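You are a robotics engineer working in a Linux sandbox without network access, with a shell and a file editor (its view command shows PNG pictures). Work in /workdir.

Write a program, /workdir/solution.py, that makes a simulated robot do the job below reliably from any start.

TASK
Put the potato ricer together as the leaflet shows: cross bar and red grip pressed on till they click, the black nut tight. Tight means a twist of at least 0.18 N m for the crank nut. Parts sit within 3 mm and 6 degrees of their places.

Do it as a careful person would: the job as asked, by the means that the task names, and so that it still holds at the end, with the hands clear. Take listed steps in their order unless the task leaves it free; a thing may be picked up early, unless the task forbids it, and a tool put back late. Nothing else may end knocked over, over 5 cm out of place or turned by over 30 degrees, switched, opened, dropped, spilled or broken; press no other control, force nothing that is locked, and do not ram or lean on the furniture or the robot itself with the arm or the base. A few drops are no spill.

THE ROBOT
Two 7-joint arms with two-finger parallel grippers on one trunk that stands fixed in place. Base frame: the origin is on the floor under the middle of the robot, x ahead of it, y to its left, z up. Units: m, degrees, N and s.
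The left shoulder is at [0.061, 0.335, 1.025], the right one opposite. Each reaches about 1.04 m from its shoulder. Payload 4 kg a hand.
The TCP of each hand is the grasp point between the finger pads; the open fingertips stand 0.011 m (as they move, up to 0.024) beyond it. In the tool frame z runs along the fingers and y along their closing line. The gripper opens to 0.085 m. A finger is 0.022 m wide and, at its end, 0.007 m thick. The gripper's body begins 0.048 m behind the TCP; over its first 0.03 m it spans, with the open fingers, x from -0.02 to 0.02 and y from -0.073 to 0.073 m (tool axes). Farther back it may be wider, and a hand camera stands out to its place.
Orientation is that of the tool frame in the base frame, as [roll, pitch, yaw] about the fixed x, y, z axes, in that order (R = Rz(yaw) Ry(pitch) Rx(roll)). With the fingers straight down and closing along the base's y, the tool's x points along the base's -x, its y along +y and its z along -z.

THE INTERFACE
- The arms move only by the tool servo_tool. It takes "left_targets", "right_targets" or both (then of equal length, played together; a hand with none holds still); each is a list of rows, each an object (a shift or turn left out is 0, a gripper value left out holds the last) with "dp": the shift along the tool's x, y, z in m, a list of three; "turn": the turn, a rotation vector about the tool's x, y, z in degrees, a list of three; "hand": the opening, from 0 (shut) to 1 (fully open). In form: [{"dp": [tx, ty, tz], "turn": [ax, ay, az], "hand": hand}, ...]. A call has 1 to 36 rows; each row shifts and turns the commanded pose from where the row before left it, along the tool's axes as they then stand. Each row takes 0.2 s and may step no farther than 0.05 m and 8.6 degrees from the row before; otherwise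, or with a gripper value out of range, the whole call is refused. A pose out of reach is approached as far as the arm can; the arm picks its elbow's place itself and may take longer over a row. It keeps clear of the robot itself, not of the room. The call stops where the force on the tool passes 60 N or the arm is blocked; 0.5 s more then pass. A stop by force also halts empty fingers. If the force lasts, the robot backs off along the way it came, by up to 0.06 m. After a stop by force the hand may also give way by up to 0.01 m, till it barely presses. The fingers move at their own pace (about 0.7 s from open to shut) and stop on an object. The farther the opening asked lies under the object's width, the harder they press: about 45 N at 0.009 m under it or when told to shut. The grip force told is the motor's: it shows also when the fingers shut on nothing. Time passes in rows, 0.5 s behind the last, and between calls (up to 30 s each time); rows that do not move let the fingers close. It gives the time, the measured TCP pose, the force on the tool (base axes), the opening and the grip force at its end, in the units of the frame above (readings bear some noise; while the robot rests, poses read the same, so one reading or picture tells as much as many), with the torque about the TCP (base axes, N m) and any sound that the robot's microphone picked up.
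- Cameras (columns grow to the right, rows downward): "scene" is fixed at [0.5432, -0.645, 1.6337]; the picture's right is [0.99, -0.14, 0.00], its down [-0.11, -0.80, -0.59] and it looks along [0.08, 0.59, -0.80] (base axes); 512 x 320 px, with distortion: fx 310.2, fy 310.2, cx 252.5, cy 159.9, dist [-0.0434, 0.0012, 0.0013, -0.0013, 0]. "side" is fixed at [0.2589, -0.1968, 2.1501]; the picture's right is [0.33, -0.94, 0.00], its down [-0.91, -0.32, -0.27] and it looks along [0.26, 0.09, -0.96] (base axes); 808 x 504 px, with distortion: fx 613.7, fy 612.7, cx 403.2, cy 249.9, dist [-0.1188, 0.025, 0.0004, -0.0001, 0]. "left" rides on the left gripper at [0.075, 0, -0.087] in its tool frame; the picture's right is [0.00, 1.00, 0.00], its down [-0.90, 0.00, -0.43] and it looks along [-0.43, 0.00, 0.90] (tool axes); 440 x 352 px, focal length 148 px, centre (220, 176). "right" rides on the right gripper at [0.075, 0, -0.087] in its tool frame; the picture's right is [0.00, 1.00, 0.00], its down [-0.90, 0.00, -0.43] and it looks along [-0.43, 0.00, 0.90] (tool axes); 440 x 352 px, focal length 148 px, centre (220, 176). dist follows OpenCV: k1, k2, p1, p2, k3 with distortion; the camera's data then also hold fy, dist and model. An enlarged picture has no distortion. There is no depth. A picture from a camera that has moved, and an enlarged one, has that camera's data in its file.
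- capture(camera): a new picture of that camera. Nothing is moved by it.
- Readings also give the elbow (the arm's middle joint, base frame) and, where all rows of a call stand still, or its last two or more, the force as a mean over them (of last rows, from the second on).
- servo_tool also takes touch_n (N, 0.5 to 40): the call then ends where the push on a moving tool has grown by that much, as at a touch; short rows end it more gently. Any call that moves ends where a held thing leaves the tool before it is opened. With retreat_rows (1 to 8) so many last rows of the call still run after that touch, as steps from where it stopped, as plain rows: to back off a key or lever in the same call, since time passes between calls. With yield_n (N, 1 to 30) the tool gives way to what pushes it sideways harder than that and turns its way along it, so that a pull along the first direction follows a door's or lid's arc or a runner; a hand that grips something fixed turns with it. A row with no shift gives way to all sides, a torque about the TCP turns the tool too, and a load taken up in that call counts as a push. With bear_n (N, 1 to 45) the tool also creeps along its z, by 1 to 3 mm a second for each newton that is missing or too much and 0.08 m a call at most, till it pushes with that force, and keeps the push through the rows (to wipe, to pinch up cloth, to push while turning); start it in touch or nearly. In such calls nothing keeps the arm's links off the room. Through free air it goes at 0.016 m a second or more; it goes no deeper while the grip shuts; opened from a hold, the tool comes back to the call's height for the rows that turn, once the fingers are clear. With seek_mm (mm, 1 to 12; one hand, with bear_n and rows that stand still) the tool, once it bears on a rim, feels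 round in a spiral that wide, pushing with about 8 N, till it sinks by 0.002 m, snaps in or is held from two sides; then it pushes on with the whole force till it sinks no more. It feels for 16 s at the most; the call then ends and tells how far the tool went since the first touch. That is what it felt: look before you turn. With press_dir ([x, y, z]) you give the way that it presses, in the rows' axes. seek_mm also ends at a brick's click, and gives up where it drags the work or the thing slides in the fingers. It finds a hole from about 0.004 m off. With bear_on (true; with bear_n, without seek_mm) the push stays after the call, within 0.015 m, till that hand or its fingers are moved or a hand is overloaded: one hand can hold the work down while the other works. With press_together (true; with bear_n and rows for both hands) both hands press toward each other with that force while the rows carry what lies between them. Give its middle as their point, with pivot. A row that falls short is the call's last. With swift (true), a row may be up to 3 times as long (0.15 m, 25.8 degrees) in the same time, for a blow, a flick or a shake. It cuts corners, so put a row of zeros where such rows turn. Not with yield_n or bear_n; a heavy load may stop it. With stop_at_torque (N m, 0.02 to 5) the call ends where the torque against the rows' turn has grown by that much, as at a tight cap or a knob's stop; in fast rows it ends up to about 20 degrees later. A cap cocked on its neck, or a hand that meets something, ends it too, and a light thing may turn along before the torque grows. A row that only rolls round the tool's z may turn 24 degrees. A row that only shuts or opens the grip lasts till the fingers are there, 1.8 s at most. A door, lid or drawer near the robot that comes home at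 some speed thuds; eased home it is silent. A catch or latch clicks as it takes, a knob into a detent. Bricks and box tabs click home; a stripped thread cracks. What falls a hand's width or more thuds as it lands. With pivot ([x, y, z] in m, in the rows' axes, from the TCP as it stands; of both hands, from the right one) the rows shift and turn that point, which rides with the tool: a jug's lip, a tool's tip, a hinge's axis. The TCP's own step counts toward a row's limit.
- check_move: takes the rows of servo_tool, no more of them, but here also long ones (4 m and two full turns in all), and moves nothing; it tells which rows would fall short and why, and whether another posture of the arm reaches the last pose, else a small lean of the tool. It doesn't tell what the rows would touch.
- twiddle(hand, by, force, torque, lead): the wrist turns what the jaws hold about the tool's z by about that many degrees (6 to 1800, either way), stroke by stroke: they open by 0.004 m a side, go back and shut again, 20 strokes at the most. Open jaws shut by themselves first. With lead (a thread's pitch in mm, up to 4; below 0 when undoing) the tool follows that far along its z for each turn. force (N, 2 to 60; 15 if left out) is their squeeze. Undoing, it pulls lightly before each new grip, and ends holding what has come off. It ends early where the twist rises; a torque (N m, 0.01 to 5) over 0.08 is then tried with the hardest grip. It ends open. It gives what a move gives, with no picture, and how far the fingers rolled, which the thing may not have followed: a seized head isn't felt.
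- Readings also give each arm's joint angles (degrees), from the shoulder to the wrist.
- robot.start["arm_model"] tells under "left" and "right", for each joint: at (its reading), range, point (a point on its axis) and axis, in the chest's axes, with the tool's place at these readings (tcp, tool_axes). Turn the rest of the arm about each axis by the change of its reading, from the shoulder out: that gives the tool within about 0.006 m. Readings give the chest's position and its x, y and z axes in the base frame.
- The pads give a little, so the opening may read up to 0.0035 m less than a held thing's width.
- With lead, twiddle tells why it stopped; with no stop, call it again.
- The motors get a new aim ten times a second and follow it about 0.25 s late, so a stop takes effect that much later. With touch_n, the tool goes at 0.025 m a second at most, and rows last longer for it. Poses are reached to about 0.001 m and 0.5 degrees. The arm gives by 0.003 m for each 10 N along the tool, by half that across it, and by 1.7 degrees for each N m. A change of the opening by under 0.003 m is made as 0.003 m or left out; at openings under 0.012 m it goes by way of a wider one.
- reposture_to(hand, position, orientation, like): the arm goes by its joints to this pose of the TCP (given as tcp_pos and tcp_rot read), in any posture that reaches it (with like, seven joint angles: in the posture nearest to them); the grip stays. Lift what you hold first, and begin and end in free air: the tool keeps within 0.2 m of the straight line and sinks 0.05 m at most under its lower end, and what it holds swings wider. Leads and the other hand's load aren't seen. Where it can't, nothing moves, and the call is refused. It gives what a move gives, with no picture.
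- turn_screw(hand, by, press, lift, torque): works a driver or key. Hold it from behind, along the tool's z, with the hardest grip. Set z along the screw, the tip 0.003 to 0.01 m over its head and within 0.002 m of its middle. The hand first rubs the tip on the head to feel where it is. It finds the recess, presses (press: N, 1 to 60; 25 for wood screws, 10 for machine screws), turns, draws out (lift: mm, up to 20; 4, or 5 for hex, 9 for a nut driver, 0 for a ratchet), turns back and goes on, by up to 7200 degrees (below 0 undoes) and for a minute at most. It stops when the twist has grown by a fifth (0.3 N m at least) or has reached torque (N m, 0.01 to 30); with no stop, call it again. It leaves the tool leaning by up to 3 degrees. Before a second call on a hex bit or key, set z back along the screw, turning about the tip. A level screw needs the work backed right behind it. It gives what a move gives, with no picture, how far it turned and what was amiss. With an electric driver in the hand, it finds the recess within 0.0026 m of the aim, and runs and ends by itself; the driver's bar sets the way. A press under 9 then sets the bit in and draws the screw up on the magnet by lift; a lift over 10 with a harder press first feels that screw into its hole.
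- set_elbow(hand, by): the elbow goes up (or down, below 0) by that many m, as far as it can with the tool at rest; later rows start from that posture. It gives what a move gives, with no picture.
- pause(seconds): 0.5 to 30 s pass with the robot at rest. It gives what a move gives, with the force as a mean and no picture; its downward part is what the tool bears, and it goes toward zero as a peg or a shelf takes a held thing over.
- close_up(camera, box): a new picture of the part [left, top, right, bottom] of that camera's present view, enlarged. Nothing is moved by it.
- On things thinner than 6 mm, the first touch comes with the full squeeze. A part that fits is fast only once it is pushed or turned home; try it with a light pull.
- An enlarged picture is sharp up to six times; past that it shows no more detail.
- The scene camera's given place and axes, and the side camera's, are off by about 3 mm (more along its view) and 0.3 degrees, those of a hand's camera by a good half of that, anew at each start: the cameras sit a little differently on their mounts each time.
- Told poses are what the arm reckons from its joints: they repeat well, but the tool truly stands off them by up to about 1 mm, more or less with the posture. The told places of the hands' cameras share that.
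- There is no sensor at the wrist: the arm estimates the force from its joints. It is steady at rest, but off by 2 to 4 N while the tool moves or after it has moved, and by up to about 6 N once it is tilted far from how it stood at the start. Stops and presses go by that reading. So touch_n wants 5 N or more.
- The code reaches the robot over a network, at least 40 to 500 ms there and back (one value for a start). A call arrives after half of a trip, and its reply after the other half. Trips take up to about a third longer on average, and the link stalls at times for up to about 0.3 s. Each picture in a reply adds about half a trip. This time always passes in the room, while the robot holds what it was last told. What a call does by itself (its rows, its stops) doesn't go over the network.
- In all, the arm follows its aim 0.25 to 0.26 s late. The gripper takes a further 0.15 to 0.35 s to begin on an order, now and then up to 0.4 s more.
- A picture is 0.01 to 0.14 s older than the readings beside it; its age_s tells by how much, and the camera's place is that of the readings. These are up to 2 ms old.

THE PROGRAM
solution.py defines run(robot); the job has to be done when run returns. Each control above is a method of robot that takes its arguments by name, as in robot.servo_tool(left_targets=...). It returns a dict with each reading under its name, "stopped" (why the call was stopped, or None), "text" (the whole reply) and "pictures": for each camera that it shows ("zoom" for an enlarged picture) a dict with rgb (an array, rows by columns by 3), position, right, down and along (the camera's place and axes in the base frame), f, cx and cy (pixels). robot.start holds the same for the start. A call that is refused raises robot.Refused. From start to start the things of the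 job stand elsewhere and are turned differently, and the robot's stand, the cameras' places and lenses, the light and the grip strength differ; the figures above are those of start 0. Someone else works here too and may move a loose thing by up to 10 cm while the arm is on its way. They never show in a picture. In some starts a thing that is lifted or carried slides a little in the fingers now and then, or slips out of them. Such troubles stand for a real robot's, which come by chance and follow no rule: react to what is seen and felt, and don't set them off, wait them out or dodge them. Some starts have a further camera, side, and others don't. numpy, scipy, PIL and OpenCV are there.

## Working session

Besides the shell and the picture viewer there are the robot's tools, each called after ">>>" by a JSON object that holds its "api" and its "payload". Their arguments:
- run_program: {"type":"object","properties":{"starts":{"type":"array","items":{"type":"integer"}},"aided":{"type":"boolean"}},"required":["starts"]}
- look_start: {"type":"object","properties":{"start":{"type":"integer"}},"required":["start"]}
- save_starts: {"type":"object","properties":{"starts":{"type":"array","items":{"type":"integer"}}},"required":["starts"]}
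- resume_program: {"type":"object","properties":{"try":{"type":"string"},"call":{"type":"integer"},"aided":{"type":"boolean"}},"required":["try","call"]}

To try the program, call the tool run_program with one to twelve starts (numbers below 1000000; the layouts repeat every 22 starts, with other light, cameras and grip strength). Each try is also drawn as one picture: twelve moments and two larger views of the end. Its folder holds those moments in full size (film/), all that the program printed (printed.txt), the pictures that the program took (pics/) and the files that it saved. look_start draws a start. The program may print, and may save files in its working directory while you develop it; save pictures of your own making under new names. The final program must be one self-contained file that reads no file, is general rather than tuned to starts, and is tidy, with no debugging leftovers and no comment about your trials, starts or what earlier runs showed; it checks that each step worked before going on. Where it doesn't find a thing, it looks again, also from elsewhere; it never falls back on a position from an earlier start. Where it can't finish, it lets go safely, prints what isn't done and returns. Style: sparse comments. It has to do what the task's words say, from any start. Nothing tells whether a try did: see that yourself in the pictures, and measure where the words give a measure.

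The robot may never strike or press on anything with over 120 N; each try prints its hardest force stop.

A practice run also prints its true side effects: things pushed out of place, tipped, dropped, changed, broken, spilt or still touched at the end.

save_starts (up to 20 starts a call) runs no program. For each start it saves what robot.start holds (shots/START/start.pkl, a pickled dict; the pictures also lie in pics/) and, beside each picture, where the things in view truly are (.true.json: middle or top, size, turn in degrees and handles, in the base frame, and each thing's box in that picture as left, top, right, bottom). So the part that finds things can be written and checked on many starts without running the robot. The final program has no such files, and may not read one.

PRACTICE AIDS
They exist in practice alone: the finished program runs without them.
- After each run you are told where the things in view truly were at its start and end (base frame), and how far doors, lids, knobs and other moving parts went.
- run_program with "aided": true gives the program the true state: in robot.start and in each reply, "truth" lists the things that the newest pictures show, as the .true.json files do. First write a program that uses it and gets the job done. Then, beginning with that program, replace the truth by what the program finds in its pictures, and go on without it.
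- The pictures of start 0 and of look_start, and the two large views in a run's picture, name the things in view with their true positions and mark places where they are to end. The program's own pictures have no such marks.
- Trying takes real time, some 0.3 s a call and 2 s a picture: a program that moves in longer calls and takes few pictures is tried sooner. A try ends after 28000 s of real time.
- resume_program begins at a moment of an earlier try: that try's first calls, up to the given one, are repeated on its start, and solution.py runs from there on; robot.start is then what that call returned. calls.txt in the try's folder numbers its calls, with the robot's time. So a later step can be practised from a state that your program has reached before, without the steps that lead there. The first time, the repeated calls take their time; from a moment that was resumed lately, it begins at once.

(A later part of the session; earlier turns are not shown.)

```bash
cd /workdir; cat dev/src/10_geom.py dev/src/20_models.py
```

```text
"""Puts the potato ricer together with two arms, guided by the hand cameras and by touch."""
import contextlib
import functools
import itertools
from collections import namedtuple

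import cv2
import numpy as np
from scipy.spatial import ConvexHull, cKDTree
from scipy.spatial.transform import Rotation

TABLE = 0.74
UP = np.array([0.0, 0.0, 1.0])


# ---------------------------------------------------------------- geometry

def unit(angle):
    return np.array([np.cos(np.radians(angle)), np.sin(np.radians(angle)), 0.0])


def wrap(angle, period=360):
    return (angle + period / 2) % period - period / 2


def bearing(v):
    return np.degrees(np.arctan2(v[1], v[0]))


def norm(v):
    return np.linalg.norm(v, axis=-1)


def at(p, z):
    return np.array([p[0], p[1], z])


def spin(axis, angle):
    return Rotation.from_rotvec(np.asarray(axis, float) * angle, degrees=True).as_matrix()


def pose(p=(0, 0, 0), R=np.eye(3)):
    T = np.eye(4)
    T[:3, :3], T[:3, 3] = R, p
    return T


def upright(p, yaw=0.0):
    return pose(p, spin(UP, yaw))


def inverse(T):
    return pose(-T[:3, :3].T @ T[:3, 3], T[:3, :3].T)


def apply(T, P):
    return np.asarray(P, float) @ T[:3, :3].T + T[:3, 3]


def shifted(T, d):
    return pose(T[:3, 3] + d, T[:3, :3])


def turned(T, centre, axis, angle):
    R = spin(axis, angle)
    return pose(centre + R @ (T[:3, 3] - centre), R @ T[:3, :3])


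def at_axis(T, other):
    """The pose T moved onto the plumb line through another one."""
    return pose(at(other[:3, 3], T[2, 3]), T[:3, :3])


def yaw_of(T):
    return bearing(T[:3, 0])


def lean_of(T):
    return np.degrees(np.arccos(np.clip(T[2, 2], -1, 1)))


def lies(T):
    return bool(lean_of(T) > 20)


def apart(A, B):
    """The distance and the angle between two poses."""
    return norm(A[:3, 3] - B[:3, 3]), np.degrees(Rotation.from_matrix(A[:3, :3] @ B[:3, :3].T).magnitude())


def tool_axes(heading, tilt=0.0, roll=0.0):
    """Fingers down with the camera toward heading; a positive tilt swings the fingers that way."""
    return Rotation.from_euler('ZYX', [heading, -tilt, 180 + roll], degrees=True).as_matrix()


def tool_angles(R, near):
    heading, pitch, roll = Rotation.from_matrix(R).as_euler('ZYX', degrees=True)
    return np.array([near + wrap(heading - near), -pitch, wrap(roll - 180)])


# ---------------------------------------------------------------- shapes, given in mm

def ring(radius, z, x=0.0, y=0.0, count=None):
    a = np.linspace(0, 2 * np.pi, count or (72 if radius > 30 else 32), endpoint=False)
    return np.c_[x + radius * np.cos(a), y + radius * np.sin(a), np.full(len(a), float(z))]


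def lathe(*profile, x=0.0, y=0.0):
    count = 72 if max(r for r, _ in profile) > 30 else 32
    return np.vstack([ring(r, z, x, y, count) for r, z in profile])


def block(xs, ys, zs):
    return np.array(list(itertools.product(xs, ys, zs)), float)


def rod(a, b, radius):
    a, b = np.array(a, float), np.array(b, float)
    across = np.linalg.svd((b - a)[None])[2][1:]
    section = ring(radius, 0, count=16)[:, :2] @ across
    return np.vstack([a + section, b + section])


def loop(points):
    return np.vstack([points, points[:1]])


def spaced(a, b, counts):
    """Points spread along the segments a-b, and the segment that each lies on."""
    index = np.repeat(np.arange(len(a)), counts)
    share = (np.arange(len(index)) - np.repeat(np.cumsum(counts) - counts, counts) + 0.5) / counts[index]
    return a[index] + (b - a)[index] * share[:, None], index


class Solid:
    def __init__(self, points):
        points = np.asarray(points, float) / 1000
        hull = ConvexHull(points)
        self.corners = points[hull.vertices]
        self.planes = np.unique(hull.equations.round(6), axis=0)
        self.triangles = points[hull.simplices]
        normals, edges = hull.equations[:, :3], []
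        for i, k in itertools.product(range(len(normals)), range(3)):
            j = hull.neighbors[i, k]
            if i < j and normals[i] @ normals[j] < 0.9999:
                edges.append([*np.delete(self.triangles[i], k, axis=0), normals[i], normals[j]])
        self.edges = np.array(edges)

    def hides(self, points, eye):
        depth = points @ self.planes[:, :3].T + self.planes[:, 3] + 2e-4
        rate = (eye - points) @ self.planes[:, :3].T
        reach = -depth / np.where(np.abs(rate) < 1e-12, 1e-12, rate)
        enter = np.where(rate < 0, reach, 0).max(1, initial=0)
        return enter < np.where(rate >= 0, reach, 1).min(1, initial=1)

    def skin(self, step):
        found = [self.corners]
        for a, b, c in self.triangles:
            n = int(max(norm(b - a), norm(c - a), norm(c - b)) / step) + 1
            u, v = np.array([(i, j) for i in range(n + 1) for j in range(n + 1 - i)]).T / n
            found.append(a + u[:, None] * (b - a) + v[:, None] * (c - a))
        return np.vstack(found)


class Model:
    """Convex solids whose edges show, plain ones whose edges don't, and further lines."""

    def __init__(self, solids=(), plain=(), lines=(), hollow=None):
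        drawn = [Solid(s) for s in solids]
        self.solids = drawn + [Solid(s) for s in plain]
        edges = [s.edges for s in drawn]
        for line in lines:
            line = np.asarray(line, float) / 1000
            edges.append(np.stack([line[:-1], line[1:], 0 * line[1:], 0 * line[1:]], 1))
        self.edges = np.concatenate(edges) if edges else np.zeros((0, 4, 3))
        self.corners = np.vstack([s.corners for s in self.solids] + [self.edges[:, 0], self.edges[:, 1]])
        self.middle = (self.corners.min(0) + self.corners.max(0)) / 2
        self.radius = norm(self.corners - self.middle).max()
        self.hollow, self._skin = hollow, None

    @property
    def skin(self):
        if self._skin is None:
            step = 0.003 if self.radius < 0.11 else 0.005 if self.radius < 0.2 else 0.012
            points = np.vstack([s.skin(step) for s in self.solids])
            if self.hollow:
                points = points[~self.hollow(points)]
            self._skin = points[np.unique(np.round(points / step), axis=0, return_index=True)[1]]
        return self._skin

    def hides(self, T, points, eye):
        back = inverse(T)
        points, eye = apply(back, points), apply(back, eye)
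        hidden = np.zeros(len(points), bool)
        for solid in self.solids:
            hidden |= solid.hides(points, eye)
        return hidden

    def outline(self, T, eye, spacing):
        """Points and tangents, in the model's frame, of the edges that face the eye."""
        eye = apply(inverse(T), eye)
        a, b, n1, n2 = self.edges.transpose(1, 0, 2)
        sight = eye - (a + b) / 2
        f1, f2 = (n1 * sight).sum(1) > 0, (n2 * sight).sum(1) > 0
        keep = (f1 != f2) | (f1 & ((n1 * n2).sum(1) < 0.8)) | (norm(n1) == 0)
        a, b, sight = a[keep], b[keep], sight[keep]
        ends = np.cumsum(norm(np.cross(b - a, sight)) / norm(sight) ** 2 / spacing).astype(int)
        points, index = spaced(a, b, np.diff(ends, prepend=0))
        seen = ~self.hides(np.eye(4), points, eye)
        return points[seen], ((b - a) / norm(b - a)[:, None])[index][seen]


def blades():
    pieces, lines = [], []
    for start in (0, 180):
        def rim(radius, share, lift=0.0):
            return at(radius * unit(start + 120 * share), 3.5 + 16 * share + lift)
        shares = np.linspace(0, 1, 13)
        for k in (0, 4, 8):
            pieces.append([rim(r, s, dz) for r in (11, 53) for s in shares[k:k + 5] for dz in (-2.5, -1)])
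        lines.append([rim(12, 0)] + [rim(53, s) for s in shares] + [rim(12, 1)])
    return pieces, lines


def lobes(z):
    return [at((14.5 + 0.6 * (-1) ** (k // 3 % 2) * (1 if k % 3 == 1 else 0.5)) * unit(5 * k), z) for k in range(73)]


def legs():
    pieces = []
    for angle in (30, 150, 270):
        d = unit(angle)
        pieces += [lathe((9, 0), (9, 6), x=100 * d[0], y=100 * d[1]), rod(at(100 * d, 5), at(96 * d, 32), 3.5),
                   rod(at(96 * d, 32), at(68 * d, 50), 3.5)]
    return pieces


SHAFT_TOP = [lathe((5, 27), (5, 86)), block((-4, 4), (-4, 4), (86, 96)), lathe((3, 96), (3, 108.4), (2.4, 109))]
HANDLE = [rod((-104, 0, 80), (-195, 0, 80), 11), rod((-84, 0, 80), (-104, 0, 80), 4)]
HANDLE_LINE = np.linspace((-0.110, 0, 0.08), (-0.19, 0, 0.08), 12)
RIM = [loop(ring(92.3, 104)), loop(ring(88, 104))]
RIM_MODEL = Model(plain=[lathe((1, 0), (1, 1))], lines=RIM)
PIN = lathe((4, 6), (4, 27), (3, 28), x=72)
PIN_MODEL = Model([PIN], lines=[[(55, -8, 6), *[(72, 0, 6) + 8 * unit(a) for a in range(-90, 91, 15)], (55, 8, 6)]])
SHAFT_MODEL = Model([lathe((5, 76), (5, 86))] + SHAFT_TOP[1:])
MODELS = {
    'bowl': Model(HANDLE + legs(), [lathe((54, 27), (63, 28), (92.3, 104))], RIM,
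                  hollow=lambda p: (p[:, 2] > 0.1035) & (norm(p[:, :2]) < 0.087)),
    'disc': Model([lathe((59, 0), (59, 3)), lathe((7, 3), (7, 21), (5, 23))]),
    'paddle': Model([lathe((12, 0), (12, 27))] + SHAFT_TOP, *blades()),
    'spring': Model([lathe((8.5, 1), (8.5, 40))], lines=[loop(ring(6.1, 40))]),
    'bar': Model([block((-98, 98), (-11, 11), (11, 14)), lathe((11, 14), (11, 24))],
                 [block((s * 92, s * 98), (-11, 11), (0, 11)) for s in (-1, 1)], [loop(ring(5.75, 24))]),
    'crank': Model([lathe((11, 0), (11, 12)), np.vstack([block((8,), (-8, 8), (0, 6)), lathe((8, 0), (8, 6), x=72)]),
                    PIN], lines=[loop(ring(6.15, 12, count=8)[1::2])]),
    'nut': Model(plain=[lathe((14, 0), (14, 15), (13.1, 18))], lines=[lobes(0), lobes(15), loop(ring(13.15, 18))]),
    'grip': Model([lathe((8.5, 0), (13.2, 12), (14, 26), (11.9, 35), (5.7, 38.6))], lines=[loop(ring(12, 35))]),
}


def finger_reach(gap):
    """How far the fingertips stand beyond the TCP."""
    return np.interp(gap, [0.021, 0.030, 0.042, 0.059, 0.085], [0.024, 0.0236, 0.0224, 0.019, 0.011])


def hand_boxes(gap):
    """The gripper as boxes (low and high corner) in the tool frame; the first two are the pads."""
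    g, tip = gap * 500, finger_reach(gap) * 1000
    sided = [(11, g, g + 7, tip - 38, tip), (7.5, g + 6, g + 13, tip - 46, tip - 8),
             (20, 0.8 * g + 3, g + 28, tip - 62, tip - 42), (20, 0, 0.5 * g + 48, tip - 80, tip - 62),
             (20, 0, 0.3 * g + 63, -112, tip - 80)]
    boxes = [((-x, min(s * a, s * b), z0), (x, max(s * a, s * b), z1)) for x, a, b, z0, z1 in sided for s in (1, -1)]
    boxes += [((-32, -32, -100), (32, 32, -54)), ((-44, -44, -380), (44, 44, -92)), ((38, -15, -120), (102, 15, -82)),
              ((-58, -25, -128), (-34, 25, -84)), ((38, -47, -185), (84, 47, -138))]
    return np.array(boxes) / 1000


@functools.lru_cache(None)
def hand_model(gap_mm, count=None):
    return Model(plain=[block(*(1000 * box.T + [-0.5, 0.5])) for box in hand_boxes(gap_mm / 1000)[:count]])


def pad_model(gap):
    g, corner = gap * 500 - 0.4, np.radians([0, 22.5, 45, 67.5, 90])
    half = [(10.8, -26.5)] + [(6 + 4.8 * np.cos(a), 6.2 + 4.8 * np.sin(a)) for a in corner]
    profile = half + [(-x, z) for x, z in half]
    return Model([[(x, s * y, z) for x, z in profile for y in (g, g + 6.7)] for s in (-1, 1)],
                 lines=[[(x, s * (g + 1.7), z) for x, z in half[:4]] for s in (-1, 1)])


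def resting(name, R):
    """The pose of a part that lies in the attitude R with its middle over the origin."""
    model = MODELS[name]
    return pose(at(-R @ model.middle, TABLE - (model.corners @ R[2]).min()), R)


def tipped(angle):
    return spin((0, 1, 0), -angle)


STANDING = np.eye(3)
# For each way that a part can lie: its attitude, and the yaws that look different.
RESTS = {
    'disc': [(STANDING, [0])],
    'paddle': [(STANDING, range(0, 180, 15)), (tipped(113.4) @ spin(UP, 22.3), range(0, 360, 12))],
    'bar': [(STANDING, range(0, 180, 6))],
    'crank': [(STANDING, range(0, 360, 10))],
    'grip': [(tipped(83), range(0, 360, 20)), (STANDING, [0])],
    'nut': [(STANDING, [0]), (tipped(89), range(0, 180, 20))],
    'spring': [(STANDING, [0]), (tipped(89), range(0, 180, 15))],
}
NAMES = {'bowl': 'bowl', 'disc': 'sieve disc', 'paddle': 'paddle', 'spring': 'spring', 'bar': 'cross bar',
         'crank': 'crank arm', 'nut': 'nut', 'grip': 'red grip'}
COLOURS = {'grip': 'red', 'nut': 'black'}
```

```bash
cd /workdir; cat dev/src/30_fit.py dev/src/35_survey.py
```

```text
# ---------------------------------------------------------------- fitting models to pictures

DIRECTIONS = 12


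class View:
    def __init__(self, picture, eye=None, blockers=()):
        self.rgb = np.asarray(picture['rgb'])
        self.eye = np.asarray(picture['position'] if eye is None else eye, float)
        self.axes = np.array([picture['right'], picture['down'], picture['along']], float)
        self.f, self.centre = picture['f'], np.array([picture['cx'], picture['cy']]) - 0.5
        self.size = np.array(self.rgb.shape[1::-1])
        self.blockers = list(blockers)
        self._edges = {}

    def project(self, points):
        local = (points - self.eye) @ self.axes.T
        return self.centre + self.f * local[..., :2] / np.maximum(local[..., 2:], 1e-3)

    def on_plane(self, pixels, z):
        pixels = np.asarray(pixels, float)
        ray = np.concatenate([(pixels - self.centre) / self.f, np.ones(pixels.shape[:-1] + (1,))], -1) @ self.axes
        return self.eye + ray * (z - self.eye[2]) / np.minimum(ray[..., 2:], -1e-3)

    def shows(self, points, others=()):
        pixels = self.project(points)
        seen = ((pixels > 3) & (pixels < self.size - 4)).all(-1)
        for model, T in (*self.blockers, *others):
            seen[seen] = ~model.hides(T, points[seen], self.eye)
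        return seen

    def edges(self, slack):
        """Edge strength for each direction, stacked; slack (pixels) widens the ridges."""
        if slack not in self._edges:
            self._edges[slack] = self._spread(slack) if slack else self._ridges()
        return self._edges[slack]

    def _ridges(self):
        r, g, b = cv2.split(cv2.GaussianBlur(np.log(self.rgb.astype(np.float32) + 30), (0, 0), 0.9))
        channels = cv2.merge([(r + g + b) / 3, (r + g) / 2 - b, 0.7 * (r - g)])
        gx, gy = (cv2.Scharr(channels, cv2.CV_32F, *d) / 32 for d in ((1, 0), (0, 1)))
        xx, xy, yy = (gx * gx).sum(2), (gx * gy).sum(2), (gy * gy).sum(2)
        strength = np.sqrt(xx + yy)
        scale = cv2.GaussianBlur(cv2.dilate(strength, np.ones((5, 5))), (0, 0), 1) + 2.5 * np.median(strength) + 0.004
        along = []
        for k in range(DIRECTIONS):
            c, s = (float(v) for v in unit(180 * k / DIRECTIONS)[:2])
            along.append(np.sqrt(np.maximum(c * c * xx + 2 * c * s * xy + s * s * yy, 0)))
        return np.vstack([np.maximum(along[k] - along[k - DIRECTIONS // 2], 0) / scale for k in range(DIRECTIONS)])

    def _spread(self, slack):
        disk = cv2.getStructuringElement(cv2.MORPH_ELLIPSE, (2 * slack - 1,) * 2)
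        return cv2.GaussianBlur(cv2.dilate(self.edges(0), disk), (0, 0), 0.6 * slack)

    def respond(self, points, tangents, slack):
        pixels = self.project(points)
        run = self.project(points + 1e-4 * tangents) - pixels
        k = np.round(np.arctan2(run[..., 0], -run[..., 1]) / np.pi * DIRECTIONS) % DIRECTIONS
        inside = ((pixels > 1) & (pixels < self.size - 2)).all(-1)
        u, v = pixels[..., 0].astype(np.float32), (pixels[..., 1] + k * self.size[1]).astype(np.float32)
        return cv2.remap(self.edges(slack), u, v, cv2.INTER_LINEAR) * inside


class Fit:
    """Searches the pose in which a model's edges lie best on the edges of one or more views.

    shifts and turns list the freedoms as (direction, range in m) and (axis, range in degrees).
    """

    def __init__(self, views, model, T, shifts, turns=(), others=(), pivot=None, stiffness=0.02):
        self.views, self.model, self.others, self.stiffness = views, model, others, stiffness
        self.start, self.pivot = T, apply(T, model.middle) if pivot is None else pivot
        self.moves = np.array([np.r_[np.multiply(d, r), 0, 0, 0] for d, r in shifts] +
                              [np.r_[0, 0, 0, np.multiply(a, np.radians(r))] for a, r in turns])
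        self.T, self.score, self.seen = T, 0.0, 0.0
        if self._sample(T):
            self._search()

    def _poses(self, values):
        move = values @ self.moves
        R = Rotation.from_rotvec(move[:, 3:]).as_matrix()
        return R @ self.start[:3, :3], self.pivot + move[:, :3] + R @ (self.start[:3, 3] - self.pivot)

    def _sample(self, T):
        self.samples, total = [], 0
        for view in self.views:
            points, tangents = self.model.outline(T, view.eye, 2.5 / view.f)
            seen = np.flatnonzero(view.shows(apply(T, points), self.others))
            total += len(points)
            if len(seen):
                self.samples.append((view, points[seen], tangents[seen]))
        count = sum(len(s[1]) for s in self.samples)
        self.seen = count / max(total, 1)
        return count >= 8

    def _rate(self, values, slack):
        R, p = self._poses(values)
        R, responses = R.transpose(0, 2, 1), []
        thin = 1 + sum(len(s[1]) for s in self.samples) // (120 if slack else 500)
        for view, points, tangents in self.samples:
            responses.append(view.respond(points[::thin] @ R + p[:, None], tangents[::thin] @ R, slack))
        return np.hstack(responses).mean(1) - self.stiffness * (values ** 2).sum(1)

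    def _pixels(self):
        """How far the edges travel over the range of each freedom."""
        R, p = self._poses(0.01 * np.eye(len(self.moves)))
        travel = [norm(v.project(pts @ R.transpose(0, 2, 1) + p[:, None]) - v.project(apply(self.start, pts)))
                  for v, pts, _ in self.samples]
        return np.maximum(100 * np.percentile(np.hstack(travel), 80, axis=1), 1.0)

    def _climb(self, value, step, slack, rounds):
        around = np.array(list(itertools.product((0, -1, 1), repeat=len(value))))
        for _ in range(rounds):
            values = np.clip(value + around * step, -1.2, 1.2)
            rates = self._rate(values, slack)
            value = values[rates.argmax()]
            if rates.argmax() == 0:
                break
        return value, rates.max()

    def _search(self):
        pixels = self._pixels()
        slack = next((s for s in (2, 4, 8) if np.prod(2 * np.ceil(pixels / (1.5 * s)) + 1) < 12000), 16)
        axes = [np.linspace(-1, 1, 2 * int(np.ceil(n / (1.5 * slack))) + 1) for n in pixels]
        grid = np.array(list(itertools.product(*axes)))
        rates = np.concatenate([self._rate(part, slack) for part in np.array_split(grid, 1 + len(grid) // 2000)])
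        tried = []
        for _ in range(min(len(grid), 3 + slack)):
            value = grid[rates.argmax()]
            rates[np.abs((grid - value) * pixels).max(1) < 2 * slack] = -9
            for s in (8, 4, 2):
                if s <= slack:
                    value, _ = self._climb(value, 0.6 * s / pixels, s, 4)
            tried.append(self._climb(value, 0.7 / pixels, 0, 6))
        value = max(tried, key=lambda t: t[1])[0]
        for step in (0.5, 0.2, 0.07):
            self.T = pose(*[x[0] for x in self._poses(value[None])][::-1])
            if not self._sample(self.T):
                return
            value, rate = self._climb(value, step / pixels, 0, 12)
        self.T = pose(*[x[0] for x in self._poses(value[None])][::-1])
        self.score = rate + self.stiffness * (value ** 2).sum()


def level(reach):
    return [((1, 0, 0), reach), ((0, 1, 0), reach)]


# ---------------------------------------------------------------- finding things on the table

def silhouette(view, model, T, grow=0):
    mask = np.zeros(view.size[::-1], np.uint8)
    for solid in model.solids:
        corners = apply(T, solid.corners)
        if ((corners - view.eye) @ view.axes[2]).max() > 0:
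            pixels = np.clip(view.project(corners), -4000, 4000).astype(np.float32)
            cv2.fillConvexPoly(mask, np.round(cv2.convexHull(pixels) * 16).astype(np.int32), 1, shift=4)
    return cv2.dilate(mask, np.ones((2 * grow + 1,) * 2)) if grow else mask


def colour_maps(view):
    """Soft masks of what differs in colour from the table top, and a mask of the top itself."""
    r, g, b = cv2.split(np.log(cv2.GaussianBlur(view.rgb.astype(np.float32), (0, 0), 0.6) + 8))
    yellow, redness = (r + g) / 2 - b, r - g
    likely = (yellow > 0.3) & (redness < 0.4 * yellow)
    if likely.mean() < 0.02:
        likely[:] = True
    yellow, redness, light = yellow / np.median(yellow[likely]), redness - np.median(redness[likely]), g - np.median(g[likely])
    red = np.clip((redness - 0.35) / 0.2, 0, 1)
    grey = np.clip((0.8 - yellow) / 0.25, 0, 1) * (1 - red)
    dark = np.clip((-0.55 - light) / 0.25, 0, 1)
    return {'red': red, 'black': np.clip((0.95 - yellow) / 0.25, 0, 1) * (1 - red) * np.clip((-0.15 - light) / 0.35, 0, 1),
            'metal': grey * (1 - 0.6 * dark), 'any': np.maximum(red, grey), 'top': (yellow > 0.8) & (np.abs(redness) < 0.12)}


class Survey:
    """What a set of wide views shows. Each thing found is struck out of the views."""

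    def __init__(self, views):
        self.views, self.maps, self.open, self.spots = views, [colour_maps(v) for v in views], [], []
        top = []
        for view, maps in zip(views, self.maps):
            v, u = np.mgrid[:view.size[1], :view.size[0]]
            self.spots.append(view.on_plane(np.dstack([u, v]), TABLE)[..., :2])
            count, labels, stats, _ = cv2.connectedComponentsWithStats(cv2.erode(maps['top'].astype(np.uint8), np.ones((3, 3))))
            if count > 1:
                top.append(self.spots[-1][labels == 1 + stats[1:, cv2.CC_STAT_AREA].argmax()][::3])
        corners = cv2.convexHull(np.vstack(top).astype(np.float32))
        self.table = ConvexHull(cv2.approxPolyDP(corners, 0.003, True)[:, 0]).equations
        for view, spots in zip(views, self.spots):
            free = self.inside(spots) > 0.001
            for model, T in view.blockers:
                free &= silhouette(view, model, T, 2) == 0
            self.open.append(free.astype(np.float32))

    def inside(self, points):
        """How far points lie within the outline of the table."""
        return -(points[..., :2] @ self.table[:, :2].T + self.table[:, 2]).max(-1)

    def strike(self, model, T, grow=3):
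        for view, free in zip(self.views, self.open):
            free[silhouette(view, model, T, grow) > 0] = 0

    def bowl(self):
        circle = np.vstack([ring(r, 104, count=24) for r in (88, 92.3)]) / 1000
        tangents = np.cross(UP, circle) / 0.09
        places = np.array([(x, y, TABLE) for x in np.arange(0.45, 1.05, 0.006) for y in np.arange(-0.5, 0.5, 0.006)])
        rates = sum(v.respond(places[:, None] + circle, np.broadcast_to(tangents, (len(places), 48, 3)), 4).mean(1) for v in self.views)
        fits = []
        for _ in range(3):
            place = places[rates.argmax()]
            rates[norm(places - place) < 0.03] = 0
            fits.append(Fit(self.views, RIM_MODEL, pose(place), level(0.01)))
        best = max(fits, key=lambda f: f.score)
        yaws = np.arange(0, 360, 2.0)
        points = np.array([apply(upright(best.T[:3, 3], yaw), HANDLE_LINE) for yaw in yaws])
        red = sum(cv2.remap(cv2.GaussianBlur(m['red'], (0, 0), 4), *v.project(points).astype(np.float32).transpose(2, 0, 1), cv2.INTER_LINEAR).mean(1)
                  for v, m in zip(self.views, self.maps))
        if best.score < 0.25 or red.max() < 0.3:
            return None
        return Fit(self.views, MODELS['bowl'], upright(best.T[:3, 3], yaws[red.argmax()]), level(0.003), [(UP, 3)], pivot=best.T[:3, 3]).T

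    def leaflet(self):
        """The leaning board as a wedge behind the longest straight edge of any large patch."""
        border = []
        for maps, free, spots in zip(self.maps, self.open, self.spots):
            patch = cv2.morphologyEx(((maps['any'] > 0.5) * free).astype(np.uint8), cv2.MORPH_OPEN, np.ones((5, 5)))
            count, labels, stats, _ = cv2.connectedComponentsWithStats(patch)
            beside = cv2.dilate(maps['top'].astype(np.uint8), np.ones((5, 5))) > 0
            for k in range(1, count):
                blob = spots[labels == k]
                if cv2.contourArea(cv2.convexHull(blob.astype(np.float32))) > 0.016 and np.ptp(blob, axis=0).max() > 0.16:
                    border.append(spots[(labels == k) & beside & (self.inside(spots) > 0.02)])
        border = np.vstack(border) if border else np.zeros((0, 2))
        if len(border) < 50:
            return None
        best = (0,)
        for yaw in np.arange(-60, 60.0):
            depth = border @ unit(yaw)[:2]
            counts, steps = np.histogram(depth, np.arange(depth.min() - 0.004, depth.max() + 0.008, 0.004))
            counts = counts[1:] + counts[:-1]
            best = max(best, (counts.max(), yaw, steps[counts.argmax() + 1]))
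        _, yaw, front = best
        along = border[np.abs(border @ unit(yaw)[:2] - front) < 0.005] @ unit(yaw + 90)[:2]
        ends = 1000 * np.percentile(along, [0.5, 99.5]) + [-5, 5]
        wedge = Model(plain=[[(x, y, z) for x, z in ((-3, 0), (178, 272), (250, 0)) for y in ends]])
        return wedge, upright(at(front * unit(yaw), TABLE), yaw)

    def match(self, name, T):
        """Share of the part's outline that is filled and free around, and the most that a view shows of it."""
        gain = area = most = 0.0
        for view, maps, free in zip(self.views, self.maps, self.open):
            body = silhouette(view, MODELS[name], T)
            if not body.any():
                continue
            rim = cv2.dilate(body, np.ones((7, 7))) - cv2.dilate(body, np.ones((3, 3)))
            shown = (body * free).sum()
            gain += (body * free * maps[COLOURS.get(name, 'metal')]).sum() - (rim * free * maps['any']).sum()
            area += shown
            most = max(most, shown / body.sum() * view.shows(apply(T, MODELS[name].corners)).mean())
        return gain / max(area, 1), most

    def candidates(self, name):
        """For each way that a part can lie, the poses that match a patch, with their quality."""
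        model, rests = MODELS[name], [(resting(name, R), yaws, []) for R, yaws in RESTS[name]]
        for view, maps, free in zip(self.views, self.maps, self.open):
            own, other = maps[COLOURS.get(name, 'metal')] * free, maps['any'] * free
            count, _, stats, centres = cv2.connectedComponentsWithStats(cv2.dilate((own > 0.5).astype(np.uint8), np.ones((3, 3))))
            for k, (rest, yaws, found) in itertools.product(range(1, count), rests):
                spot = view.on_plane(centres[k], apply(rest, model.middle)[2])
                poses = [upright(at(spot, 0), yaw) @ rest for yaw in yaws]
                if 0.3 < stats[k, cv2.CC_STAT_AREA] / max(silhouette(view, model, poses[0]).sum(), 1) < 60:
                    found.append(max((self._slide(view, model, T, own, other, free, stats[k]) for T in poses), key=lambda f: f[0]))
        for _, _, found in rests:
            rated = []
            for _, T, view in sorted(found, key=lambda f: -f[0])[:5]:
                for option in (T, Fit([view], model, T, level(0.003), [(UP, 6)]).T):
                    quality, shown = self.match(name, option)
                    rated.append((quality * min(1, shown / 0.5), option))
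            yield sorted((r for r in rated if r[0] > 0.3), key=lambda r: -r[0])

    def part(self, name, doubted):
        def trust(T):
            return 0.6 ** sum(norm(apply(T, MODELS[name].middle) - p) < 0.02 for p in doubted)

        rated = [(quality * 0.8 ** k * trust(T), T) for k, found in enumerate(self.candidates(name)) for quality, T in found]
        return max(rated, key=lambda r: r[0], default=(0, None))[1]

    @staticmethod
    def _slide(view, model, T, own, other, free, box):
        """Slides the outline of a part in the pose T over a patch."""
        middle = apply(T, model.middle)
        half = int(np.abs(view.project(apply(T, model.corners)) - view.project(middle)).max()) + 5
        centre = np.round(view.project(middle))
        body = cv2.getRectSubPix(np.pad(silhouette(view, model, T), 1), (2 * half + 1,) * 2, tuple(centre + 1), patchType=cv2.CV_32F)
        rim = cv2.dilate(body, np.ones((7, 7))) - cv2.dilate(body, np.ones((3, 3)))
        pad = half + half // 2
        window = np.s_[box[1]:box[1] + box[3] + 2 * pad, box[0]:box[0] + box[2] + 2 * pad]
        filled, around = (np.pad(m, pad)[window] for m in (own - 0.35 * free, other))
        gain = cv2.matchTemplate(filled, body, cv2.TM_CCORR) - cv2.matchTemplate(around, rim, cv2.TM_CCORR)
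        _, best, _, place = cv2.minMaxLoc(gain)
        pixel = view.project(middle) + np.array(place) + box[:2] - pad + half - centre
        return best / max(body.sum(), 1), shifted(T, view.on_plane(pixel, middle[2]) - middle), view
```

```bash
cd /workdir; cat dev/src/40_hand.py dev/src/50_plan.py
```

```text
# ---------------------------------------------------------------- the hands

class Trouble(Exception):
    """A step didn't work; it may be tried anew after a fresh look."""


REACH = 0.728
WRIST = 0.3095
FULL_GAP = 0.085
POSTURE = [0, 5, 0, 100, 0, 54, 0]


class Hand:
    def __init__(self, rig, name):
        self.rig, self.name, self.side = rig, name, 1 if name == 'left' else -1
        start = rig.robot.start
        self.shoulder = np.array(start['chest position']) + np.array([0.061, 0.335 * self.side, 0]) @ np.array(start['chest axes'])
        self.read(start)
        self.lens = View(start['pictures'][name])
        self.lens_axes = self.lens.axes @ self.tool[:3, :3]
        self.mount = apply(inverse(self.tool), self.lens.eye)
        self.aim = np.r_[self.tool[:3, 3], tool_angles(self.tool[:3, :3], -90 * self.side)]
        self.held = None
        self.home = pose((0.51, 0.35 * self.side, 1.08), tool_axes(0, 22))
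        self.aside = pose((0.45, 0.62 * self.side, 1.10), tool_axes(35 * self.side, 22))

    def read(self, reply):
        if self.name + '_tcp_pos' in reply:
            self.tool = pose(reply[self.name + '_tcp_pos'], Rotation.from_euler('xyz', reply[self.name + '_tcp_rot'], degrees=True).as_matrix())
            self.force = np.array(reply[self.name + '_wrist_force'], float)
            self.gap = reply[self.name + '_finger_gap']
            self.joints = np.array(reply[self.name + '_joint angles'], float)

    def strain(self, poses):
        """A cost for tool poses that grows toward the limits of the arm and is infinite beyond them."""
        arm = poses[..., :3, 3] - WRIST * poses[..., :3, 2] - self.shoulder
        length = norm(arm)
        swing = np.abs(wrap(np.degrees(np.arctan2(poses[..., 1, 0], poses[..., 0, 0]) - np.arctan2(arm[..., 1], arm[..., 0]))))
        across = np.maximum(-self.side * poses[..., 1, 3] - 0.15, 0)
        cost = (np.maximum(length - 0.67, 0) / 0.035) ** 2 + (swing / 130) ** 2 + (across / 0.2) ** 2
        return np.where((length < REACH) & (length > 0.33) & (swing < 150), cost, np.inf)

    def pulled_in(self, T):
        arm = T[:3, 3] - WRIST * T[:3, 2] - self.shoulder
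        excess = norm(arm[:2]) - np.sqrt(max((REACH - 0.003) ** 2 - arm[2] ** 2, 0.01))
        return shifted(T, -max(excess, 0) * unit(bearing(arm)))

    def coordinates(self, T):
        return np.r_[T[:3, 3], tool_angles(T[:3, :3], bearing(T[:3, 3] - WRIST * T[:3, 2] - self.shoulder))]

    def course(self, poses, step=0.04, turn=8.0, count=1):
        """The coordinates along straight legs from the present aim through the poses."""
        points = [self.aim]
        for T in poses:
            a, b = points[-1], self.coordinates(T)
            n = int(np.ceil(max(norm(b[:3] - a[:3]) / step, norm(b[3:] - a[3:]) / turn, count)))
            points += list(np.linspace(a, b, n + 1)[1:])
        return points

    @staticmethod
    def rows(course):
        rows = []
        for a, b in zip(course, course[1:]):
            back = tool_axes(*a[3:]).T
            rows.append({'dp': (back @ (b[:3] - a[:3])).tolist(),
                         'turn': Rotation.from_matrix(back @ tool_axes(*b[3:])).as_rotvec(degrees=True).tolist()})
        return rows

    def can(self, poses):
        rows = self.rows(self.course(poses, 0.3, 45))[:36]
        try:
            return 'fall short' not in self.rig.robot.check_move(**{self.name + '_targets': rows})['text']
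        except self.rig.robot.Refused:
            return True

    def sync(self):
        self.aim = self.coordinates(self.tool)

    def flipped(self):
        return self.joints[5] < 0

    def restore_posture(self):
        """At rest, takes the arm to the posture that is farthest from its limits if it has drifted far from that."""
        drift = np.abs(self.joints - POSTURE)
        if self.joints[1] < 0 or drift.max() > 100 or drift[3:].max() > 40:
            orientation = Rotation.from_matrix(self.home[:3, :3]).as_euler('xyz', degrees=True)
            with contextlib.suppress(self.rig.robot.Refused):
                self.rig.read(self.rig.robot.reposture_to(hand=self.name, position=self.home[:3, 3].tolist(),
                                                          orientation=orientation.tolist(), like=POSTURE))
                self.sync()

    def play(self, rows, **options):
        """Runs rows and tells why they stopped. Only a stop that the options ask for is no trouble."""
        stopped = None
        for k in range(0, len(rows), 36):
            stopped = self.rig.servo({self.name + '_targets': rows[k:k + 36], **options})
            if stopped:
                break
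        if stopped or 'bear_n' in options:
            self.sync()
        if stopped and 'left the tool' in stopped:
            what, self.held = 'the ' + NAMES[self.held[0]] if self.held else 'something', None
            for _ in range(3):
                self.rig.servo({self.name + '_targets': [{'hand': 0.6}, {}, {}]})
                if self.gap > 0.045:
                    break
            self.sync()
            raise Trouble(f'{what} slipped out of the {self.name} hand')
        if stopped and not set(options) - {'swift'}:
            raise Trouble(f'the {self.name} hand met something on its way')
        return stopped

    def follow(self, poses, gap=None, step=0.04, turn=8.0, rest=0, **options):
        course = self.course(poses, step, turn)
        rows = self.rows(course) + [{} for _ in range(rest)]
        if gap is not None:
            rows[0]['hand'] = float(np.clip(gap / FULL_GAP, 0, 1))
        self.aim = course[-1]
        return self.play(rows, **options)

    def miss(self, T):
        return apart(T, self.tool)

    def move(self, *poses, gap=None, within=0.002):
        """Moves through free air and corrects until the measured pose is the last one."""
        self.follow(poses, gap, step=0.03 if self.held else 0.045)
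        for _ in range(3):
            distance, angle = self.miss(poses[-1])
            if distance < within and angle < 0.3 + 200 * within:
                return
            if distance > 0.03:
                break
            self.sync()
            self.follow(poses[-1:])
        if self.miss(poses[-1])[0] > max(within, 0.004):
            self.sync()
            raise Trouble(f'the {self.name} hand fell short of its pose')

    def aimed(self):
        return pose(self.aim[:3], tool_axes(*self.aim[3:]))

    def feel(self, shift, force=7):
        """Moves on slowly and tells whether it touched something."""
        return bool(self.follow([shifted(self.aimed(), shift)], step=0.004, touch_n=force))

    def bear(self, force, rows=4, **options):
        return self.play([{} for _ in range(rows)], bear_n=force, press_dir=(-self.tool[2, :3]).tolist(), **options)

    def ease(self, free):
        """Rises until the push on the tool is back at its reading in free air."""
        for _ in range(3):
            push = self.force[2] - free[2]
            if push < 5:
                break
            self.follow([shifted(self.aimed(), UP * push * 0.00022)])
        self.sync()

    def jaws(self, gap):
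        self.play([{'hand': float(np.clip(gap / FULL_GAP, 0, 1))}])

    def blockers(self, tool):
        held = [(MODELS[self.held[0]], tool @ self.held[1])] if self.held else []
        return [(hand_model(round(self.gap * 1000), 11), tool)] + held

    def hidden(self, tool, points, things):
        """Which points the camera would not see with the tool in a pose."""
        eye = apply(tool, self.mount)
        local = (points - eye) @ (self.lens_axes @ tool[:3, :3].T).T
        hidden = (np.abs(local[:, :2]) > [1.4, 1.1] * local[:, 2:]).any(1)
        for model, T in self.blockers(tool) + things:
            hidden |= model.hides(T, points, eye)
        return hidden

    def picture(self, box):
        reply = self.rig.robot.close_up(camera=self.name, box=[float(v) for v in box])
        self.rig.read(reply)
        return View(reply['pictures']['zoom'], apply(self.tool, self.mount), self.blockers(self.tool))

    def look(self, point, radius):
        """An enlarged picture of the surroundings of a point."""
        local = self.lens_axes @ (apply(inverse(self.tool), point) - self.mount)
        size, depth = self.lens.size, max(local[2], 0.02)
        half = np.clip(self.lens.f * radius * norm(local) / depth ** 2, size[1] / 12, size[1] / 2) * size / size[1]
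        centre = np.clip(self.lens.centre + self.lens.f * local[:2] / depth, half, size - half)
        return self.picture([*(centre - half), *(centre + half)])

    def calibrate(self):
        """Finds where the camera sits from the edges of the open fingers."""
        view = self.look(apply(self.tool, (0, 0, -0.005)), 0.043)
        view.blockers = []
        fit = Fit([view], pad_model(self.gap), self.tool, [(axis, 0.007) for axis in self.tool[:3, :3].T], stiffness=0.005)
        if fit.score > 0.35:
            self.mount = self.mount - apply(inverse(self.tool), fit.T[:3, 3])
        return fit.score > 0.35


class Rig:
    def __init__(self, robot):
        self.robot, self.clicks = robot, 0
        self.hands = [Hand(self, 'left'), Hand(self, 'right')]

    def other(self, hand):
        return self.hands[hand is self.hands[0]]

    def read(self, reply):
        for hand in self.hands:
            hand.read(reply)
        heard = ' '.join(line for line in reply['text'].splitlines() if line.startswith('heard'))
        self.clicks += 'snap' in heard or 'click' in heard

    def servo(self, arguments):
        try:
            reply = self.robot.servo_tool(**arguments)
        except self.robot.Refused as refusal:
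            for hand in self.hands:
                hand.sync()
            raise Trouble(f'a move was refused: {refusal}')
        self.read(reply)
        return reply['stopped']

    def move_both(self, poses):
        count = max(len(hand.course([T])) for hand, T in zip(self.hands, poses))
        courses = [hand.course([T], count=count) for hand, T in zip(self.hands, poses)]
        for k in range(0, count, 36):
            stopped = self.servo({hand.name + '_targets': hand.rows(course[k:k + 37]) for hand, course in zip(self.hands, courses)})
            for hand, course in zip(self.hands, courses):
                hand.aim = course[min(k + 36, count)]
                if stopped:
                    hand.sync()
            if stopped:
                raise Trouble('the hands were stopped on their way')


# ---------------------------------------------------------------- planning

# width: across the grasp; floor: height of the fingertips on the part; waist: where it is taken if it lies;
# seat: height of its base when on; entry: where that first meets the assembly; slack: if it stops no higher
# than this over its seat, it isn't caught; period: of its yaw, 0 if round; sag: how far a long part
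# may slide down without leaving the fingers.
Part = namedtuple('Part', 'width floor waist seat entry slack period sag', defaults=[0.0])
PARTS = {
    'disc': Part(0.014, 0.0050, None, 0.770, 0.780, 0.0028, 0),
    'paddle': Part(0.010, 0.0460, 0.072, 0.773, 0.793, 0.0045, 180, 0.04),
    'spring': Part(0.017, 0.0210, 0.025, 0.801, 0.882, 0.0060, 0),
    'bar': Part(0.022, 0.0040, None, 0.834, 0.871, 0.0050, 180),
    'crank': Part(0.022, 0.0022, None, 0.859, 0.882, 0.0040, 360),
    'nut': Part(0.029, 0.0030, 0.010, 0.877, 0.882, 0.0028, 0),
    'grip': Part(0.028, 0.0160, 0.025, 0.865, 0.887, 0.0060, 0),
}
TIGHT_NUT = 0.871
CRANK_RADIUS = 0.072
TILTS = (0, 10, 20, 30, 40, -10, -20, -30, -40)
HEADINGS = np.arange(-180, 180, 15)
ROOM = 0.012
SPREAD = 0.016

Grasp = namedtuple('Grasp', 'tool width exact')
Move = namedtuple('Move', 'cost hand grasp goal approach slide')


def pinch(point, floor, heading, tilt, width, roll=0, corner=0.006):
    """The tool pose whose pads reach down to floor along the plumb line through point."""
    R, tip = tool_axes(heading, tilt, roll), finger_reach(width)
    contact = R @ [-corner * np.clip(tilt / (25 if corner < 0.008 else 5), -1, 1), 0, tip - 0.011 + corner]
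    depth = np.abs(R[2]) @ [0.011, (width + SPREAD) / 2 + 0.006, tip]
    return pose(at(point - contact, floor + depth), R)


def holds(name, T, awkward):
    """Where a part can be taken: (point, floor, heading, width, extra cost); None marks a grasp fit for assembly."""
    part, base, yaw = PARTS[name], T[:3, 3], yaw_of(T)
    if lies(T):
        along, corners, found = bearing(T[:3, 2]), apply(T, MODELS[name].corners), []
        for shift, twist in itertools.product(*[(0, -0.006, 0.006), (0, -8, 8)] if awkward else [(0,), (0,)]):
            point = apply(T, (0, 0, part.waist + shift))
            floor = max(point[2] - (0.005 if name == 'nut' else 0.012), TABLE + 0.002)
            found += [(point, floor, along + twist + a, part.width, abs(twist) / 8 + abs(shift) * 100) for a in (0, 180)]
        for a in range(15, 166, 5 if awkward else 15) if name == 'grip' else ():
            across = corners @ unit(along + a + 90)
            point = (corners[across.argmin()] + corners[across.argmax()]) / 2
            found += [(point, TABLE + 0.002, along + a + b, np.ptp(across), 2) for b in (0, 180)]
        return found
    floor, headings = base[2] + part.floor, range(0, 360, 5) if awkward else HEADINGS
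    found = [(base, floor, heading, part.width, None) for heading in ((yaw, yaw + 180) if name in ('bar', 'crank') else headings)]
    if name == 'crank':
        found += [(apply(T, (CRANK_RADIUS, 0, 0)), base[2] + 0.009, heading, 0.008, 1.5) for heading in headings]
    if name == 'bar':
        found += [(apply(T, (x, 0, 0)), floor, yaw + a, part.width, abs(x) / 0.04)
                  for x in (-0.075, -0.05, -0.025, 0.025, 0.05, 0.075) for a in (0, 180)]
        found += [(base, base[2] + 0.016, heading, part.width, 1.5) for heading in headings]
    return found


def grasps(name, T, awkward=False):
    """Grasps with a cost for each. The awkward ones lean sideways too; they only serve to fetch a part."""
    tilts = range(-45, 71, 5) if awkward else TILTS + (45, 52, 60) * lies(T)
    rolls = (0, -8, 8, -15, 15) if awkward else (0,)
    return [(Grasp(pinch(point, floor, heading, tilt, width, roll), width, extra is None and not roll),
             (tilt / 30) ** 2 + 0.3 * (tilt < 0) + (extra or 0) + 0.3 * abs(roll))
            for point, floor, heading, width, extra in holds(name, T, awkward) for tilt in tilts for roll in rolls]


def crowding(room):
    return np.inf if room < 0.003 else 4 * (1 - min(room / ROOM, 1)) ** 2


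def cheapest(*moves):
    return min(filter(None, moves), key=lambda move: move.cost, default=None)


class Obstacles:
    def __init__(self, things, keep=None):
        self.points = np.vstack([apply(T, model.skin) for model, T in things] + [[(0, 0, 0)]])
        if keep:
            self.points = self.points[keep(self.points)]
        self.known = {}

    def tree(self):
        return cKDTree(self.points)

    def room(self, tool, gap):
        """The least distance between the gripper and anything; the pads may come nearer to the table."""
        key = np.round(np.r_[tool[:3].ravel(), gap] * 1000).astype(int).tobytes()
            boxes = hand_boxes(gap)
            lowest = tool[2, 3] + np.minimum(*(boxes * tool[2, :3]).transpose(1, 0, 2)).sum(1) - TABLE
            local = (self.points - tool[:3, 3]) @ tool[:3, :3]
            local = local[(np.abs(local[:, 0] - 0.022) < 0.105) & (np.abs(local[:, 1]) < 0.1) & (local[:, 2] < 0.05)]
            outside = np.maximum(np.maximum(boxes[:, None, 0] - local, local - boxes[:, None, 1]), 0)
            self.known[key] = min(np.sqrt((outside ** 2).sum(-1).min(initial=0.025 ** 2)), lowest[:4].min() + 0.010, lowest[4:].min())

    def part_room(self, name, T):
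        skin = MODELS[name].skin
        return min(self.tree.query(apply(T, skin[::1 + len(skin) // 700]), distance_upper_bound=0.03)[0].min(), 0.03)

    def room_along(self, tool, gap, shift):
        steps = np.linspace(0, 1, 2 + int(norm(shift) / 0.02))
        return min(self.room(shifted(tool, s * shift), gap) for s in steps)


def way_out(name, T, obstacles):
    """The level shifts after which a part can be lifted straight up, shortest first."""
    def clear_above(shift):
        return all(obstacles.part_room(name, shifted(T, shift + UP * z)) > min(0.008, z / 3) for z in np.arange(0.004, 0.12, 0.008))

    if clear_above(np.zeros(3)):
        return [np.zeros(3)]
    found, now = [], min(obstacles.part_room(name, T) - 0.001, 0.004)
    for angle in yaw_of(T) + np.arange(0, 360, 30):
        for length in np.arange(0.01, 0.22, 0.01):
            if obstacles.part_room(name, shifted(T, length * unit(angle) + 0.002 * UP)) < now:
                break
            if clear_above((length - 0.01) * unit(angle)):
                found.append(length * unit(angle))
                break
    return sorted(found, key=norm) or [np.zeros(3)]


class Planner:
    """Chooses hand, grasp and goal for one part, with the other things as they stand."""

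    def __init__(self, hands, name, things, seats, barred):
        self.hands, self.name, self.seats, self.barred = hands, name, seats, barred
        self.around = Obstacles(things)
        axis = seats[0][0][:2, 3]
        self.at_seat = Obstacles(things, lambda p: norm(p[:, :2] - axis) > 0.0135)

    def taking(self, hand, T, grasp, slides):
        """The cost of getting at a grasp and away with the part, the way in and the way out."""
        tool, gap, best = grasp.tool, grasp.width + SPREAD, (np.inf, None, None)
        if self.around.room(tool, gap) < 0.003:
            return best
        height = apply(T, MODELS[self.name].corners)[:, 2].max() + finger_reach(gap) + 0.02 - tool[2, 3]
        for slide in slides[:4]:
            out = min(self.around.room_along(tool, grasp.width, slide), self.around.room_along(shifted(tool, slide), grasp.width, 0.1 * UP))
            out = crowding(out) + 10 * norm(slide) + hand.strain(shifted(tool, slide + 0.03 * UP))
            for approach in (UP * height, tool[:3, 2] * height / tool[2, 2]):
                cost = out + crowding(self.around.room_along(tool, gap, approach)) + hand.strain(shifted(tool, approach))
                if cost < best[0] - 0.5:
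                    best = (cost, approach, slide)
        return best

    def best(self, T, goals, seating=False, awkward=False):
        """The cheapest move of the part from T to one of the goals, which are (pose, cost)."""
        options = [g for g in grasps(self.name, T, awkward) if g[0].exact or not seating]
        if not options or not goals:
            return None
        tools = np.array([g.tool for g, _ in options])
        ends = np.array([G for G, _ in goals])[None] @ (inverse(T) @ tools)[:, None]
        lift = PARTS[self.name].entry + 0.012 - goals[0][0][2, 3] if seating else 0.03
        raised = ends.copy()
        raised[..., 2, 3] += lift
        costs = np.array([c for _, c in options])[:, None] + np.array([c for _, c in goals])
        costs = np.where((ends[..., 2, 2] < (-0.3 if awkward else -0.45)) & (np.abs(ends[..., 2, 1] - tools[:, None, 2, 1]) < 0.1), costs + 3 * (1 + ends[..., 2, 2]) ** 2, np.inf)
        costs = np.array([costs + 2 * h.strain(tools)[:, None] + (2 if seating else 1) * h.strain(raised) for h in self.hands])
        there, slides = self.at_seat if seating else self.around, way_out(self.name, T, self.around)
        best = Move(np.inf, *[None] * 5)
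        for h, g in zip(*np.unravel_index(np.argsort(costs.min(2), axis=None), costs.shape[:2])):
            hand, grasp = self.hands[h], options[g][0]
            if not costs[h, g].min() < best.cost:
                break
            if any(hand is other and np.abs(grasp.tool - tool).max() < 0.1 for other, tool in self.barred):
                continue
            extra, approach, slide = self.taking(hand, T, grasp, slides)
            for k in np.argsort(costs[h, g]):
                cost = costs[h, g, k] + max(extra - 2 * hand.strain(grasp.tool), 0)
                if not cost < best.cost:
                    break
                cost += crowding(there.room_along(ends[g, k], grasp.width + 0.012, lift * UP))
                if cost < best.cost:
                    best = Move(cost, hand, grasp, goals[k][0], approach, slide)
        return best if best.hand else None

    def spots(self, table_room, near):
        """A few free places on the table that are handy for either arm or for both."""
        need = MODELS[self.name].radius + 0.025
        places = np.array([(x, y, TABLE + 0.01) for x in np.arange(0.50, 0.78, 0.02) for y in np.arange(-0.56, 0.57, 0.02)])
        flat = cKDTree(self.around.points[self.around.points[:, 2] < 0.95, :2])
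        room = np.minimum(flat.query(places[:, :2])[0], table_room(places) - 0.01) - need
        found = []
        for wish in (near, (0.62, 0.33), (0.62, -0.33), (0.55, 0.1), (0.55, -0.1)):
            costs = norm(places[:, :2] - wish[:2]) + 2 * np.maximum(0.03 - room, 0) + 9 * (room < -0.01)
            if costs.min() < 9 and all(norm(places[costs.argmin()] - p) > 0.05 for p in found):
                found.append(places[costs.argmin()])
        return [at(p, 0) for p in found]

    def plan(self, T, table_room):
        """The next move: onto the assembly if that is easy, else to a handier pose on the table."""
        direct = None if lies(T) else self.best(T, self.seats, seating=True)
        if direct and direct.cost < 7:
            return direct, True
        spots, standing, stages = self.spots(table_room, T[:3, 3]), resting(self.name, STANDING), []
        for spot in spots:
            onward = None
            for yaw in HEADINGS:
                G = upright(spot, yaw) @ standing
                if onward is None or PARTS[self.name].period and yaw % 30 == 0:
                    onward = self.best(G, self.seats, seating=True) or False
                if onward and (yaw % 30 == 0 or not PARTS[self.name].period):
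                    stages.append((G, 5 + onward.cost + norm((spot - T[:3, 3])[:2])))
        staged = self.best(T, stages)
        if lies(T) and (staged is None or staged.cost > 14):
            lying, turns = resting(self.name, spin(UP, -yaw_of(T)) @ T[:3, :3]), []
            for spot, yaw in itertools.product(spots, range(0, 360, 45)):
                G = upright(spot, yaw) @ lying
                onward = self.best(G, stages)
                if onward:
                    turns.append((G, 5 + onward.cost + norm((spot - T[:3, 3])[:2])))
            staged, stages = cheapest(staged, self.best(T, turns)), turns
        if staged is None or staged.cost > 20:
            staged = cheapest(staged, self.best(T, stages, awkward=True))
        if direct and (staged is None or direct.cost < staged.cost):
            return direct, True
        if staged is None:
            raise Trouble(f'no hand can get at the {NAMES[self.name]}')
        return staged, False
```

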